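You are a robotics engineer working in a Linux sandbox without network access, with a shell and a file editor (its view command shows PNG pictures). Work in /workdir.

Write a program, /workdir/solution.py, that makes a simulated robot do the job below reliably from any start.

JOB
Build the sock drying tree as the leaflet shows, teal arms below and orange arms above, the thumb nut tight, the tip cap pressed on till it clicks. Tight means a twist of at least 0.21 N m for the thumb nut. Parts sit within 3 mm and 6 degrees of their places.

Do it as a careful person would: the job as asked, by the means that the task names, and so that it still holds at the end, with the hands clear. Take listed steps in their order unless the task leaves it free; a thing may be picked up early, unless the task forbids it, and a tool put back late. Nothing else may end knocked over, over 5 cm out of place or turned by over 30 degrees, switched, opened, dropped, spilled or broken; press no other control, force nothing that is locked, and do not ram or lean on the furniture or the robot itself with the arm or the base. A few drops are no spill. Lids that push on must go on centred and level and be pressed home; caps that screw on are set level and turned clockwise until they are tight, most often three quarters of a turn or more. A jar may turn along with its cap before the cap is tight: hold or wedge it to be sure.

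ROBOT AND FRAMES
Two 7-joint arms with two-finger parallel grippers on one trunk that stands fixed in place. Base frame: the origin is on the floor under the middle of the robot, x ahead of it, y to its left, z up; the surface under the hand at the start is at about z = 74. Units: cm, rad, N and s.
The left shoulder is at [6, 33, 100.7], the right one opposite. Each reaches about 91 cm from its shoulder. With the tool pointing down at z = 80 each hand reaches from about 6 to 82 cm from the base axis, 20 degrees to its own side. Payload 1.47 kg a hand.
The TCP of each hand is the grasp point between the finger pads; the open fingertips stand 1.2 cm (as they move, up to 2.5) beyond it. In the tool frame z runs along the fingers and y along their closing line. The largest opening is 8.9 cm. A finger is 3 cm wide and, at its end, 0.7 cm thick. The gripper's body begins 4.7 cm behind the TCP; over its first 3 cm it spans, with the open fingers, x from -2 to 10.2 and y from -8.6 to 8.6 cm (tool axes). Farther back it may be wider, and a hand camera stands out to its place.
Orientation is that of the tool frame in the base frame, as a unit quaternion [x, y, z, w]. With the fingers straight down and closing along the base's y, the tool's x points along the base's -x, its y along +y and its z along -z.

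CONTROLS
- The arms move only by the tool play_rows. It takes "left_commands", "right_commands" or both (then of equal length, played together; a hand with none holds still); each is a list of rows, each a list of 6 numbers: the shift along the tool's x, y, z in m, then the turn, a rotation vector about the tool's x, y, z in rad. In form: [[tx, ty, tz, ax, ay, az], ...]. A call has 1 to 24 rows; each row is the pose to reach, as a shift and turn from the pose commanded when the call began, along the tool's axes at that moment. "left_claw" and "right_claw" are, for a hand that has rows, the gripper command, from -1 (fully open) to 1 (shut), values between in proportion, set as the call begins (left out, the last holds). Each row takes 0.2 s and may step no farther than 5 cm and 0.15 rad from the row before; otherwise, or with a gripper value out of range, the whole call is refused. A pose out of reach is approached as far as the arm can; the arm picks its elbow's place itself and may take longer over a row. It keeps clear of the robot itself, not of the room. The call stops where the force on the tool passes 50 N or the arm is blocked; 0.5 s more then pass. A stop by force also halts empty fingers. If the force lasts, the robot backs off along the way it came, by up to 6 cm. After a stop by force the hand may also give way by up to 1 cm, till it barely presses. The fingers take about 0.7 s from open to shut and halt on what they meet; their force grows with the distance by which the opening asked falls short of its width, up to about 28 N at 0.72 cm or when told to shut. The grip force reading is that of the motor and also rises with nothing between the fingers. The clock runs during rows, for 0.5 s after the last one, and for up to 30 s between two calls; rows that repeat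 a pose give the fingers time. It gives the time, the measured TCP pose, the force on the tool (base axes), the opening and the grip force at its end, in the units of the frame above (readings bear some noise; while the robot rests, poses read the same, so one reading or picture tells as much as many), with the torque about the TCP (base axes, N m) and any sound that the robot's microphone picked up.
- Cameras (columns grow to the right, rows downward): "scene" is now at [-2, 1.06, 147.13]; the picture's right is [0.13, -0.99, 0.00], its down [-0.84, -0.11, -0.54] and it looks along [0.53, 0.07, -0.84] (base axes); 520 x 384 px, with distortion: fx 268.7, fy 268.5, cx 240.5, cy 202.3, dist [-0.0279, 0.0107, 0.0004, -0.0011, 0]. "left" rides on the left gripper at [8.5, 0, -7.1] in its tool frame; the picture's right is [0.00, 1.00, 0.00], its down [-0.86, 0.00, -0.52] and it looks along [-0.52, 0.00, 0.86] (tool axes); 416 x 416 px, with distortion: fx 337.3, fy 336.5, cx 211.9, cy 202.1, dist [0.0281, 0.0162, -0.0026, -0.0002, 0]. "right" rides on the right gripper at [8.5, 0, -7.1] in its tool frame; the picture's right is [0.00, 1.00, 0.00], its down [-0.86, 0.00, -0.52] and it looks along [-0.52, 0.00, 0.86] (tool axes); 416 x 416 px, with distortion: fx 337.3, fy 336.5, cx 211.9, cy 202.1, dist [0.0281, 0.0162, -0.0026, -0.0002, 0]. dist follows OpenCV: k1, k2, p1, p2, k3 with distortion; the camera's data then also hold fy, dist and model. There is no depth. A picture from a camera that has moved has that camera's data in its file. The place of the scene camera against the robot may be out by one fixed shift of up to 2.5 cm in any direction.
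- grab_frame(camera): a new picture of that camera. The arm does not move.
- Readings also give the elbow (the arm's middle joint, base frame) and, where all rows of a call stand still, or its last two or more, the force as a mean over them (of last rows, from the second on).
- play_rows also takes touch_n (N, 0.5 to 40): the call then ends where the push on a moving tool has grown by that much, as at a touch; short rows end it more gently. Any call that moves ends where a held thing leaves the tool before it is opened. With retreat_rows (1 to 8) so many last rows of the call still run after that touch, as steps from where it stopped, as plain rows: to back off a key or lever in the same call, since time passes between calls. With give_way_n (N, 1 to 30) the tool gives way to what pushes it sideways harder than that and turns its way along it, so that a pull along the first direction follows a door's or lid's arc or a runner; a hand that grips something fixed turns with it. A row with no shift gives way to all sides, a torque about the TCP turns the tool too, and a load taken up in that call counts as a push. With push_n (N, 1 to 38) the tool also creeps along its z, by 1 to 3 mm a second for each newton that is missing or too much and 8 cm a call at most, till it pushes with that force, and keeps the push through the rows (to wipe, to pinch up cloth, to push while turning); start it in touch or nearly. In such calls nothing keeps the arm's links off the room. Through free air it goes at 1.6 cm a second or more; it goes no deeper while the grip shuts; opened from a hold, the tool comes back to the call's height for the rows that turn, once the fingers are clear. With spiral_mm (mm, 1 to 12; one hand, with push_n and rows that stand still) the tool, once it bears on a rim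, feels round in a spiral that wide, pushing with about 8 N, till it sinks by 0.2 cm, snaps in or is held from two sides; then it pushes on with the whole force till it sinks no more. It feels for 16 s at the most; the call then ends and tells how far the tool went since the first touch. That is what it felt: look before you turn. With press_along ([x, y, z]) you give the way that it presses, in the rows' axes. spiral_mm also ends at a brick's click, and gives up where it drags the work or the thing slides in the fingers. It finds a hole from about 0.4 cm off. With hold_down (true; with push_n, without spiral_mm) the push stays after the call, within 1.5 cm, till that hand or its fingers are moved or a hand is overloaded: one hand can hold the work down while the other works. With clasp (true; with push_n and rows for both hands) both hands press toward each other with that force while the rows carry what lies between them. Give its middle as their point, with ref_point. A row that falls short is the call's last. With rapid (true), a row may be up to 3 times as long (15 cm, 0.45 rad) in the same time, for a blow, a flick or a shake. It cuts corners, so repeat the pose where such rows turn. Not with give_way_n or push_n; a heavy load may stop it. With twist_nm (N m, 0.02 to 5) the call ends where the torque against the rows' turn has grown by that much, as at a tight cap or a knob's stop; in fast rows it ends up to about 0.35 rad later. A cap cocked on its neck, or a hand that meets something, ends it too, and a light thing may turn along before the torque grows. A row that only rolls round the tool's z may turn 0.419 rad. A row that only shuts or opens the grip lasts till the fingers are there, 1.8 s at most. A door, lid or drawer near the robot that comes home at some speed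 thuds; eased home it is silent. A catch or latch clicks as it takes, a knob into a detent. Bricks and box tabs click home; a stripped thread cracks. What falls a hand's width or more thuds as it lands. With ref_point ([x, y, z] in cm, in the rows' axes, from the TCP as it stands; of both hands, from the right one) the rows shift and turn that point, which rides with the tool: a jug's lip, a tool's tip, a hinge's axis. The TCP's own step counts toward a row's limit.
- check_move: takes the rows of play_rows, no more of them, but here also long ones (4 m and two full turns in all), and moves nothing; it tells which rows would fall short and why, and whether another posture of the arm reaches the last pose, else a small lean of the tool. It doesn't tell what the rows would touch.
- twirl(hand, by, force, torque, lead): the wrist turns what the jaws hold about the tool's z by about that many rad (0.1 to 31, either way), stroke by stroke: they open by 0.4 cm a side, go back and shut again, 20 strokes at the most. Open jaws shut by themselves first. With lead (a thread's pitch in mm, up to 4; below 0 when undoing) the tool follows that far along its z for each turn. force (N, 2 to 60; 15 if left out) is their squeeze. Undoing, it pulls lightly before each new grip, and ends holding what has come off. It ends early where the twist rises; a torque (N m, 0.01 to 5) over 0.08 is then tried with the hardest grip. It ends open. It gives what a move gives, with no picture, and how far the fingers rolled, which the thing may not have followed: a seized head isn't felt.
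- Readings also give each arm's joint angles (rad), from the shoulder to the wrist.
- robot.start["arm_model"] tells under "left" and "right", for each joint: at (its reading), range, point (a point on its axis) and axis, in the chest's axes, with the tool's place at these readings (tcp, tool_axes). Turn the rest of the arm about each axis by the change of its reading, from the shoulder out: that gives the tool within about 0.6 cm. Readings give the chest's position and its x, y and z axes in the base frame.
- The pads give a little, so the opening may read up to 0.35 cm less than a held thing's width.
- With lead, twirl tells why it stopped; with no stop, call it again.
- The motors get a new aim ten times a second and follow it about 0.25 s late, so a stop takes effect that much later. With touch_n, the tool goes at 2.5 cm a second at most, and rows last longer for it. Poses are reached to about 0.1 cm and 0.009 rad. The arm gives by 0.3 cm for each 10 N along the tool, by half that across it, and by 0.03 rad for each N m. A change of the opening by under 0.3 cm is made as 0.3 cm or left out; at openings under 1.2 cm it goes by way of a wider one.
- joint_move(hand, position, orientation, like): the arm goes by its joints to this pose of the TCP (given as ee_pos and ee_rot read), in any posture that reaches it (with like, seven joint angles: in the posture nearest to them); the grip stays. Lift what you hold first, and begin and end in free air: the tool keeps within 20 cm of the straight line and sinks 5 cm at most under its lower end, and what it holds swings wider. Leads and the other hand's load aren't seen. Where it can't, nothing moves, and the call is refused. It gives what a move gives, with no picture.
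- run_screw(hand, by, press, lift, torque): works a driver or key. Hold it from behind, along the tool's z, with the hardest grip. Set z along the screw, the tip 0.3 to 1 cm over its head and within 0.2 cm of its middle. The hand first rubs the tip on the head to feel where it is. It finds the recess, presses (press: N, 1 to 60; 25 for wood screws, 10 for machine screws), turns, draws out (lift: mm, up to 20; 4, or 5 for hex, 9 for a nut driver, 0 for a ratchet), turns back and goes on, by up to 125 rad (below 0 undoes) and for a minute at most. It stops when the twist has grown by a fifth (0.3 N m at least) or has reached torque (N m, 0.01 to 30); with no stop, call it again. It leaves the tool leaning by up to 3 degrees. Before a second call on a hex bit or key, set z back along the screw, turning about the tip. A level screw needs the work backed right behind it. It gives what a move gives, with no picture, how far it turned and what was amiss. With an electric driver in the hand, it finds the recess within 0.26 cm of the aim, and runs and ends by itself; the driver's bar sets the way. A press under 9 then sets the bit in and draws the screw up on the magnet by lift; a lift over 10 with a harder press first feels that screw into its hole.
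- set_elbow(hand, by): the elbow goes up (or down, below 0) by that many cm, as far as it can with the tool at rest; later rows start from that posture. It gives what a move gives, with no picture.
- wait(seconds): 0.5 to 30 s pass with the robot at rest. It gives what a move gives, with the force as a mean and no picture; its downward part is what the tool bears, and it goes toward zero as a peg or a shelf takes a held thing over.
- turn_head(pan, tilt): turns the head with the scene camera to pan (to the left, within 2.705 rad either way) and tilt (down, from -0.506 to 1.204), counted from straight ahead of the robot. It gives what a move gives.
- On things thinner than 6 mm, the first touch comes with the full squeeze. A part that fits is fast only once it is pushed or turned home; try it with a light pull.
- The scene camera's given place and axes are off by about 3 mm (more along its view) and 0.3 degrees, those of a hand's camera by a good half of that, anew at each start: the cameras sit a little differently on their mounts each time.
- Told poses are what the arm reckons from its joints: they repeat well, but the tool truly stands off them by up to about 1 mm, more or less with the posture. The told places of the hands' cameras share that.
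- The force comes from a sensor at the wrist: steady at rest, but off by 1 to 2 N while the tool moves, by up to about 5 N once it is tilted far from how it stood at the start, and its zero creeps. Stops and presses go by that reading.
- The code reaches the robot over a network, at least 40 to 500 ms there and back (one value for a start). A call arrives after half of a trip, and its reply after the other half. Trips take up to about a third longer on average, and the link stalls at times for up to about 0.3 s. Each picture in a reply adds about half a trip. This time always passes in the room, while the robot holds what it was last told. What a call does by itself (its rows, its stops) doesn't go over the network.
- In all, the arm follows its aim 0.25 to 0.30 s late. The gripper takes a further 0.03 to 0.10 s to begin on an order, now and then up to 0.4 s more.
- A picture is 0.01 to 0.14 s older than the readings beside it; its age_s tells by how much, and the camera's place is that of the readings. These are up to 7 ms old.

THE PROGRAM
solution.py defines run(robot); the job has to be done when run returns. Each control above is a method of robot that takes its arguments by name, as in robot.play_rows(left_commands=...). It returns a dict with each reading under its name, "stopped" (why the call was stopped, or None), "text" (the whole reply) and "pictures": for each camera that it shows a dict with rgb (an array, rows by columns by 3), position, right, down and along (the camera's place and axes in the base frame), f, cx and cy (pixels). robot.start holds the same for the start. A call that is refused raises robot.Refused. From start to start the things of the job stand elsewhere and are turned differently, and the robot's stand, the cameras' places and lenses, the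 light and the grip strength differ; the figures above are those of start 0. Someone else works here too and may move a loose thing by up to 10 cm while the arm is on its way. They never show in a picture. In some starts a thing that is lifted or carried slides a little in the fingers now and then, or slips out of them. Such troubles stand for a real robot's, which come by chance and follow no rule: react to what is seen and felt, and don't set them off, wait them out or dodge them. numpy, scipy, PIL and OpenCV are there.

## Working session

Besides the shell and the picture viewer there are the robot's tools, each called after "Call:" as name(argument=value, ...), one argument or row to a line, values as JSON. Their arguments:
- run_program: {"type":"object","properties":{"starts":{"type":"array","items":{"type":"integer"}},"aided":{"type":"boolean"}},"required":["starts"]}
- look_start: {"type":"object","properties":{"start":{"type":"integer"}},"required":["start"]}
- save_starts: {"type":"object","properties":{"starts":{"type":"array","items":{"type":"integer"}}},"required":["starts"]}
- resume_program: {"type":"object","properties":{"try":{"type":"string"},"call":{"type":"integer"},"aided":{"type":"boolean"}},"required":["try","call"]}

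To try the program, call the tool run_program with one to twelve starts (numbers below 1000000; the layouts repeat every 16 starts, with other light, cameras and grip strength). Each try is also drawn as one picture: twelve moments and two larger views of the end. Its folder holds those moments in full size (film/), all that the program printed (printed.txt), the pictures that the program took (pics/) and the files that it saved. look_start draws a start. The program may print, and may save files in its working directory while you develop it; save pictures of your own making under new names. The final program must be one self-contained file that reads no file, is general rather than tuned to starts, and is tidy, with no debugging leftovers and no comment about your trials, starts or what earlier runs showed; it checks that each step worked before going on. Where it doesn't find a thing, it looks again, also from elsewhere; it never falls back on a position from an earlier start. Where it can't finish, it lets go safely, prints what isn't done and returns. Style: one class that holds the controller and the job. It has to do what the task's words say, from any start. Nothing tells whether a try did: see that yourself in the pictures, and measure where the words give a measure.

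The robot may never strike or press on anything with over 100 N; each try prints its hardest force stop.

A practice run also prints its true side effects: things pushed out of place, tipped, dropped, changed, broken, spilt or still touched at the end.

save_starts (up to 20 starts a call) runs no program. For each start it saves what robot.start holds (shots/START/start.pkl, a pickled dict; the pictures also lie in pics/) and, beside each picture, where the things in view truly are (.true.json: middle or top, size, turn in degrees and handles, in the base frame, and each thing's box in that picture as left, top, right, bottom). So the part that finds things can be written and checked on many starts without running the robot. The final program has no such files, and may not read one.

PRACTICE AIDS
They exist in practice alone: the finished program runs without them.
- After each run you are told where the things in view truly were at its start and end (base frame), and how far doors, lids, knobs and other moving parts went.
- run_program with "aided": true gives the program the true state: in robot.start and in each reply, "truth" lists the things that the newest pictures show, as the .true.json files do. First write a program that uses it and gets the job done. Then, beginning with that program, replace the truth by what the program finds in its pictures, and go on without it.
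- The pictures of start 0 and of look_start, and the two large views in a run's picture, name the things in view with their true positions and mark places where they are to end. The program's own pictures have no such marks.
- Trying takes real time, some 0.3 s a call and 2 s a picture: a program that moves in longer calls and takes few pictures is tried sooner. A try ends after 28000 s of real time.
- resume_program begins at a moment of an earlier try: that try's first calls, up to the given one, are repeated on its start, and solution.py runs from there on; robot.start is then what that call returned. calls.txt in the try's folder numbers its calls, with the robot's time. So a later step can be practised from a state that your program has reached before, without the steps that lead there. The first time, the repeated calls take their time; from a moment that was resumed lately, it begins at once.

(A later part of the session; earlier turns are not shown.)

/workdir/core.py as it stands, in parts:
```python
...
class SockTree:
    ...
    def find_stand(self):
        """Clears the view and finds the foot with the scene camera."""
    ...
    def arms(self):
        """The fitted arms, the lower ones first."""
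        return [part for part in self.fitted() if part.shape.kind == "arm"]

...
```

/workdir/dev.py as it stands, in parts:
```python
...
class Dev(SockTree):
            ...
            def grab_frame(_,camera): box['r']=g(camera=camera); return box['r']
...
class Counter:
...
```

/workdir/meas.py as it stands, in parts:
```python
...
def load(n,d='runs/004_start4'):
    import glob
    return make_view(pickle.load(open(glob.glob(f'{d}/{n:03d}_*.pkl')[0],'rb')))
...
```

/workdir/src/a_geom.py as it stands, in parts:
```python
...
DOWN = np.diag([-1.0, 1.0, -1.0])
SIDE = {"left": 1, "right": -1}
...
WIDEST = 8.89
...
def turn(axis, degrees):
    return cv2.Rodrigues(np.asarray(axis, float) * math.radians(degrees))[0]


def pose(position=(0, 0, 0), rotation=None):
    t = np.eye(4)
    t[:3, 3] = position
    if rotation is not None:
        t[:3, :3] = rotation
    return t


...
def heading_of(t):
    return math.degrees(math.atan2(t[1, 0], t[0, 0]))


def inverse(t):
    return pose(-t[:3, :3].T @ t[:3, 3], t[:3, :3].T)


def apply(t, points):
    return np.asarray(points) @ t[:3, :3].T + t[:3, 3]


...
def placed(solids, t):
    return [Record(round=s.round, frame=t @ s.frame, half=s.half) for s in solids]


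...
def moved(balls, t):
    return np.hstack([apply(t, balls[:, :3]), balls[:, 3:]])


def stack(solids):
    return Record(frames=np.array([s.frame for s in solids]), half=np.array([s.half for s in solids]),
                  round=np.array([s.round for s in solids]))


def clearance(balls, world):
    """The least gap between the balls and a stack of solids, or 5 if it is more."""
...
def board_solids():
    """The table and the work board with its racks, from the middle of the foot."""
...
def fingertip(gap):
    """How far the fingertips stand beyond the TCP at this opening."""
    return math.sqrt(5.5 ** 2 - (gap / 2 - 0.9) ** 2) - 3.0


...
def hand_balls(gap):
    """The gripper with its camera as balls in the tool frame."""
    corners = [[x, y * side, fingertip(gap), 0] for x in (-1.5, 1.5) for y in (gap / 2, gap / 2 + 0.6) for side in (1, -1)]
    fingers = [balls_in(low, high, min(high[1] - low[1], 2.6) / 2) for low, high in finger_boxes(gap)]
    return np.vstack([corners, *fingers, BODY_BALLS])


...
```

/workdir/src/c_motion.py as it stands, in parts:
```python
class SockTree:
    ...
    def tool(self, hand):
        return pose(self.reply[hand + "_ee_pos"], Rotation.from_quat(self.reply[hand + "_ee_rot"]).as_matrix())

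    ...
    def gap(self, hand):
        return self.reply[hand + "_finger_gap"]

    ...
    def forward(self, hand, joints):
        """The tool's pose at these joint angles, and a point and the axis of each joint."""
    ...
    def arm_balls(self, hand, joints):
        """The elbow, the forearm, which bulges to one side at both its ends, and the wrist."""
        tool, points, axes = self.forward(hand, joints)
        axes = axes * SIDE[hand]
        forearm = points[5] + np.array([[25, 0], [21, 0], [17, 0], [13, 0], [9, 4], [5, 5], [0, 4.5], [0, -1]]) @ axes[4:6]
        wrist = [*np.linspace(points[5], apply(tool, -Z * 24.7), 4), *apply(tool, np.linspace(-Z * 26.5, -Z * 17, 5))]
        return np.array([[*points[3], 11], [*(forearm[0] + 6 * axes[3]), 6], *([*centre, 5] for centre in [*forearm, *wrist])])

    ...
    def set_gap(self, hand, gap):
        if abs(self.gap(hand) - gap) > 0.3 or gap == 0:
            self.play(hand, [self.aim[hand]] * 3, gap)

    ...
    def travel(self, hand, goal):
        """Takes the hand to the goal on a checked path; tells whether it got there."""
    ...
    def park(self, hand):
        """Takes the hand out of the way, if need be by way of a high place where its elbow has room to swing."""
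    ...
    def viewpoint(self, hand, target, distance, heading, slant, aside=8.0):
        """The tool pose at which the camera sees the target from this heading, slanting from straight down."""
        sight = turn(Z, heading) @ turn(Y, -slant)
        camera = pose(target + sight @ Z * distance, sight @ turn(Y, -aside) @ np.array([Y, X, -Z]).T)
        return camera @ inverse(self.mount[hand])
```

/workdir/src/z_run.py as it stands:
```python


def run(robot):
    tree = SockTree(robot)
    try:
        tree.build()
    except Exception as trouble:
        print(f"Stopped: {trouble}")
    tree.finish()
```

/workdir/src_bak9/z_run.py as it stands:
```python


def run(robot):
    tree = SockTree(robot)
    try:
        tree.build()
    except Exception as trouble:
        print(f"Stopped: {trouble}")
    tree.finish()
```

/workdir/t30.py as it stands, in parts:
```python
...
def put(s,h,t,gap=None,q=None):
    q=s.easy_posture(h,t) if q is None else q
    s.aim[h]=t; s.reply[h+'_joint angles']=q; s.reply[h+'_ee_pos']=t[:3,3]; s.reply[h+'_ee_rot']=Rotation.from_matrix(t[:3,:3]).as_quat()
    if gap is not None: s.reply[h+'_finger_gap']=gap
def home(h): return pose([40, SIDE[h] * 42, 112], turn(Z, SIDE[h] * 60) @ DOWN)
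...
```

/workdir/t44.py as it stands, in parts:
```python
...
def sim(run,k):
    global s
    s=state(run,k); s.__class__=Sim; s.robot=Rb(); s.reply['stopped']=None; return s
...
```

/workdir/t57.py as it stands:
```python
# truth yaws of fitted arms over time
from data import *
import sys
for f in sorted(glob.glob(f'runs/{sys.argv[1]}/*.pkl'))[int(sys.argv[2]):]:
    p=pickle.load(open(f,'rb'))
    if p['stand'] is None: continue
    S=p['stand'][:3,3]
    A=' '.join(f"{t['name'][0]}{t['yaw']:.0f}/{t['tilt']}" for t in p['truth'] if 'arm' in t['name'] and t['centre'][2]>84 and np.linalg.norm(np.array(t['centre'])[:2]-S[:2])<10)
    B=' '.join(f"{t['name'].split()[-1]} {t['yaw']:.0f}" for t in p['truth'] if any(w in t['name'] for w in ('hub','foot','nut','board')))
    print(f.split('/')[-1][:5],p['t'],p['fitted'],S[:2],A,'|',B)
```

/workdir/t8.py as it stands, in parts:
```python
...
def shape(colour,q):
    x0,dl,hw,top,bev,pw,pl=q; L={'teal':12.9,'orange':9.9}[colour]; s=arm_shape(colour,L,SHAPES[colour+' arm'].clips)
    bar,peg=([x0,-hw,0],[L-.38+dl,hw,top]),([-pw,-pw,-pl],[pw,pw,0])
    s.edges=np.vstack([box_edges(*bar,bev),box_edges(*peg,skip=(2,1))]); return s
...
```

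```bash
cd /workdir && cat > t63.py <<'EOF'
from t44 import *
s=sim('043_start90',15)
def truth_arms(n):
    p=pickle.load(open(sorted(glob.glob('runs/043_start90/*.pkl'))[n],'rb')); return p
C=[('right',[27.46,10.51,83.75],[0.96,0.18,0.2,2.27,-0.43,0.6,-1.9],3.8),
('left',[28.87,9.95,90.94],[0.58,-0.47,0.23,2.66,0.09,0.9,0.95],8.89),
('left',[28.56,10.13,90.68],[0.58,-0.48,0.23,2.68,0.09,0.9,0.97],8.89),
('left',[34.86,20.95,83.58],[-0.68,-0.11,0.8,2.55,0.58,1.06,0.5],3.8),
('left',[33.86,20.35,83.72],[0.13,-0.12,0.03,2.6,0.51,1.01,0.57],3.8),
('left',[34.76,20.66,83.78],[0.85,-0.12,-0.71,2.57,0.43,0.99,0.63],3.8)]
for h,p,q,g in C:
    t=s.forward(h,np.array(q))[0]; t[:3,3]=p
    print(h,p,'z',t[:3,2],'x',t[:3,0],'tip',round(fingertip(g),2))
    for a in s.arms():
        W=stack(placed(a.shape.solids,a.pose)); c=clearance(moved(hand_balls(g),t),W); ca=clearance(s.arm_balls(h,np.array(q)),W)
        if min(c,ca)<3:
            P=apply(inverse(t)@a.pose,[[x,0,0.81] for x in (a.shape.length-.38,a.shape.length-2.38,a.shape.length-4.38)])
            print('    ',a.name,round(heading_of(a.pose)),round(c,2),round(ca,1),P.round(1).tolist())
EOF
python3 t63.py; python3 t57.py 043_start90 128 | cut -d' ' -f1,2,6- | sed 's/ [0-9.]*\]//' | uniq -f2
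```

```text
right [27.46, 10.51, 83.75] z [ 0.24  0.04 -0.97] x [-0.94 -0.25 -0.24] tip 2.41
     teal arm 180 1.0 5.0 [[3.1, -6.8, -4.6], [1.2, -7.3, -4.2], [-0.7, -7.8, -3.9]]
     orange arm 137 0.62 3.4 [[-6.8, -0.8, -11.0], [-7.8, -2.5, -10.8], [-8.9, -4.2, -10.6]]
left [28.87, 9.95, 90.94] z [ 0.05 -0.01 -1.  ] x [0.98 0.22 0.05] tip 1.21
     teal arm 180 2.35 5.0 [[-5.3, 6.0, 3.2], [-3.3, 6.4, 3.2], [-1.4, 6.8, 3.1]]
     orange arm 137 0.51 5.0 [[3.0, -0.3, -5.0], [4.1, 1.3, -5.0], [5.2, 3.0, -5.0]]
left [28.56, 10.13, 90.68] z [ 0.05  0.   -1.  ] x [0.97 0.24 0.05] tip 1.21
     teal arm 180 2.23 5.0 [[-5.1, 6.1, 2.9], [-3.2, 6.6, 2.9], [-1.2, 7.1, 2.8]]
     orange arm 137 0.66 5.0 [[3.2, -0.1, -5.2], [4.3, 1.6, -5.2], [5.4, 3.3, -5.2]]
left [34.86, 20.95, 83.58] z [-0.32 -0.38 -0.87] x [ 0.63  0.61 -0.49] tip 2.41
     teal arm 90 0.49 5.0 [[-0.9, 6.1, -3.6], [-2.2, 7.5, -3.0], [-3.5, 8.9, -2.4]]
left [33.86, 20.35, 83.72] z [-0.32 -0.36 -0.88] x [ 0.64  0.6  -0.48] tip 2.41
     teal arm 90 0.01 5.0 [[0.3, 6.3, -4.1], [-1.0, 7.8, -3.5], [-2.2, 9.2, -2.9]]
left [34.76, 20.66, 83.78] z [-0.32 -0.38 -0.87] x [ 0.63  0.6  -0.49] tip 2.41
     teal arm 90 0.21 5.0 [[-0.5, 5.9, -3.6], [-1.8, 7.4, -3.0], [-3.1, 8.8, -2.4]]
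128_r 1489.1 3.  t-179/2 t90/1 t-91/0 t0/1 o43/0 o-136/0 o-46/0 o135/0 | hub 90 hub 180 nut 31
129_l 1507.2 3.  t-173/0 t91/0 t-90/0 t0/0 o43/0 o-135/0 o-45/0 o136/0 | hub 91 hub -180 nut 32
130_l 1530.1 3.  t-174/0 t91/0 t-90/0 t0/0 o43/0 o-135/0 o-45/0 o133/0 | hub 90 hub -180 nut 32
140_l 1707.7 3.  t-177/0 t88/0 t-92/0 t-2/0 o42/0 o-137/0 o-47/0 o135/0 | hub 89 hub 178 nut 31
148_l 1872.5 3.  t-179/0 t84/0 t-94/0 t-4/0 o39/0 o-139/0 o-49/0 o133/0 | hub 87 hub 176 nut 29
150_l 1899.2 3.  t-179/0 t85/0 t-94/0 t-4/0 o40/0 o-139/0 o-49/0 o138/0 | hub 86 hub 177 nut 29
168_l 2237.1 3.  t177/0 t79/0 t-98/0 t-8/0 o36/0 o-142/0 o-53/0 o133/0 | hub 83 hub 173 nut 25
169_l 2250.1 3.  t177/0 t77/0 t-98/0 t-7/0 o37/0 o-142/0 o-52/0 o137/0 | hub 83 hub 173 nut 26
170_l 2259.3 3.  t177/0 t77/0 t-98/0 t-7/0 o37/0 o-142/0 o-52/0 o136/0 | hub 83 hub 174 nut 26
172_r 2306.5 3.  t177/0 t77/0 t-98/0 t-7/0 o37/0 o-142/0 o-52/0 o136/0 | hub 83 hub 173 nut 26
173_l 2329.4 3.  t177/0 t77/0 t-98/0 t-7/0 o37/0 o-142/0 o-52/0 o135/0 | hub 83 hub 173 nut 26
```

```bash
cd /workdir && cat > e26.py <<'EOF'
def run(robot):
    s=Dev(Counter(robot)); s.SAVE=False; s.find_stand(); out=[]
    for hd,gaps in ((-90,(8.89,3.8,1.0)),(0,(8.89,1.0)),(-270,(8.89,2.8))):
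        t=pose([42,-16,112],turn(Z,hd)@DOWN); print(s.travel('right',t))
        c=apply(t,[0,0,-5.5]); print(s.travel('left',s.viewpoint('left',c,24,90,88,0)))
        for g in gaps:
            s.set_gap('right',g); r=robot.grab_frame(camera='left')
            out.append((s.tool('right'),s.gap('right'),r['pictures']['left']))
    pickle.dump(out,open('hand.pk','wb'))
EOF
python3 mk.py e26.py
```

```text
(no output)
```

Call:
run_program(
  starts=[84],
  aided=true,
)

```text
start 84: the program ran to its end; ended at 49 s after 30 calls; force stops 0; side effects: none; picture: runs/044_start84/film.png
truly, at the start (base frame, cm): long spacer middle [66.2, -7.1, 77.7], turned -31.0 degrees; teal hub middle [47.1, 37.5, 75.9], turned -82.0 degrees; teal clip arm middle [37.3, 23.3, 77.5], turned 90.0 degrees; teal clip arm middle [41.8, 23.3, 77.5], turned 90.0 degrees; teal clip arm middle [46.3, 23.3, 77.5], turned 90.0 degrees; teal clip arm middle [50.8, 23.3, 77.5], turned 90.0 degrees; lock disc middle [59.3, 22.7, 76.3], turned -90.0 degrees; short spacer middle [66.9, 0.4, 76.5], turned -127.0 degrees; orange hub middle [55.8, -36.2, 76.0], turned -149.0 degrees; orange clip arm middle [37.3, -25.3, 77.5], turned -90.0 degrees; orange clip arm middle [41.8, -25.3, 77.5], turned -90.0 degrees; orange clip arm middle [46.3, -25.3, 77.5], turned -90.0 degrees; orange clip arm middle [50.8, -25.3, 77.5], turned -90.0 degrees; lock disc middle [59.3, -26.3, 76.3], turned -90.0 degrees; thumb nut middle [35.2, -3.5, 75.9], turned -6.0 degrees; yellow tip cap middle [35.0, 5.0, 76.2], turned 171.0 degrees
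truly, at the end (base frame, cm): long spacer middle [66.2, -7.1, 77.7], turned -31.0 degrees; teal hub middle [47.1, 37.5, 75.9], turned -82.0 degrees; teal clip arm middle [37.3, 23.3, 77.5], turned 90.0 degrees; teal clip arm middle [41.8, 23.3, 77.5], turned 90.0 degrees; teal clip arm middle [46.3, 23.3, 77.5], turned 90.0 degrees; teal clip arm middle [50.8, 23.3, 77.5], turned 90.0 degrees; lock disc middle [59.3, 22.7, 76.3], turned -90.0 degrees; short spacer middle [66.9, 0.4, 76.5], turned -127.0 degrees; orange hub middle [55.8, -36.2, 76.0], turned -149.0 degrees; orange clip arm middle [37.3, -25.3, 77.5], turned -90.0 degrees; orange clip arm middle [41.8, -25.3, 77.5], turned -90.0 degrees; orange clip arm middle [46.3, -25.3, 77.5], turned -90.0 degrees; orange clip arm middle [50.8, -25.3, 77.5], turned -90.0 degrees; lock disc middle [59.3, -26.3, 76.3], turned -90.0 degrees; thumb nut middle [35.2, -3.5, 75.9], turned -6.0 degrees; yellow tip cap middle [35.0, 5.0, 76.2], turned 171.0 degrees
True
False
True
False
True
False
```

```bash
cd /workdir && cat > e26.py <<'EOF'
def run(robot):
    s=Dev(Counter(robot)); s.SAVE=False; s.stand=s.find_stand(); s.ground=placed(board_solids(),s.stand); out=[]
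    for hd,gaps in ((-90,(8.89,3.8,1.0)),(0,(8.89,1.0)),(-270,(8.89,2.8))):
        t=pose([36,16,92],turn(X,45)@turn(Z,hd)@DOWN); print(s.travel('right',t))
        c=apply(t,[0,0,-5.5]); print(s.travel('left',s.viewpoint('left',c,27,90,45,0)))
        for g in gaps:
            s.set_gap('right',g); r=robot.grab_frame(camera='left')
            out.append((s.tool('right'),s.gap('right'),r['pictures']['left']))
        s.park('left')
    pickle.dump(out,open('hand.pk','wb'))
EOF
python3 mk.py e26.py; cat > t64.py <<'EOF'
from t44 import *
s=sim('043_start84',1)
for h in SIDE: put(s,h,home(h),WIDEST)
for hd in (-90,0,-270):
    t=pose([36,16,92],turn(X,45)@turn(Z,hd)@DOWN); print(s.travel('right',t))
    c=apply(t,[0,0,-5.5]); print(s.travel('left',s.viewpoint('left',c,27,90,45,0))); put(s,'left',home('left'),WIDEST)
EOF
python3 t64.py
```

```text
True
False
  joint_move [ 0.95  0.15  0.02  2.19  1.33  0.42 -1.76]
False
False
True
False
```

```bash
cd /workdir; ls; wc -l src/*.py
```

```text
ba.py
core.py
crop.py
data.py
dev.py
e1.py
e2.py
e20.py
e21.py
e22.py
e23.py
e24.py
e25.py
e26.py
e3.py
e4.py
e5.py
e6.py
e7.py
ed.py
geo.py
lg.sh
lib0.py
m2.py
m3.py
meas.py
mk.py
mont.py
o1.txt
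o2.txt
p1.py
p2.py
p3.py
p4.py
p5.py
p6.py
p7.py
p8.py
pairs.pk
pairs2.pk
pics
proto_base.py
runs
shots
small.pk
solution.py
src
src_bak1
src_bak2
src_bak3
src_bak4
src_bak5
src_bak6
src_bak7
src_bak8
src_bak9
start0
t1.py
t10.py
t11.py
t12.py
t13.py
t14.py
t15.py
t16.py
t17.py
t18.py
t19.py
t2.py
t20.py
t21.py
t22.py
t23.py
t24.py
t25.py
t26.py
t27.py
t28.py
t29.py
t3.py
t30.py
t31.py
t32.py
t33.py
t34.py
t35.py
t36.py
t37.py
t38.py
t39.py
t4.py
t40.py
t41.py
t42.py
t43.py
t44.py
t45.py
t46.py
t47.py
t48.py
t49.py
t5.py
t50.py
t51.py
t52.py
t53.py
t54.py
t55.py
t56.py
t57.py
t58.py
t59.py
t6.py
t60.py
t61.py
t62.py
t63.py
t64.py
t7.py
t8.py
t9.py
v
vis.py
   409 src/a_geom.py
   394 src/b_vision.py
   339 src/c_motion.py
   149 src/d_setup.py
   388 src/e_job.py
   389 src/f_build.py
     9 src/z_run.py
  2077 total
```

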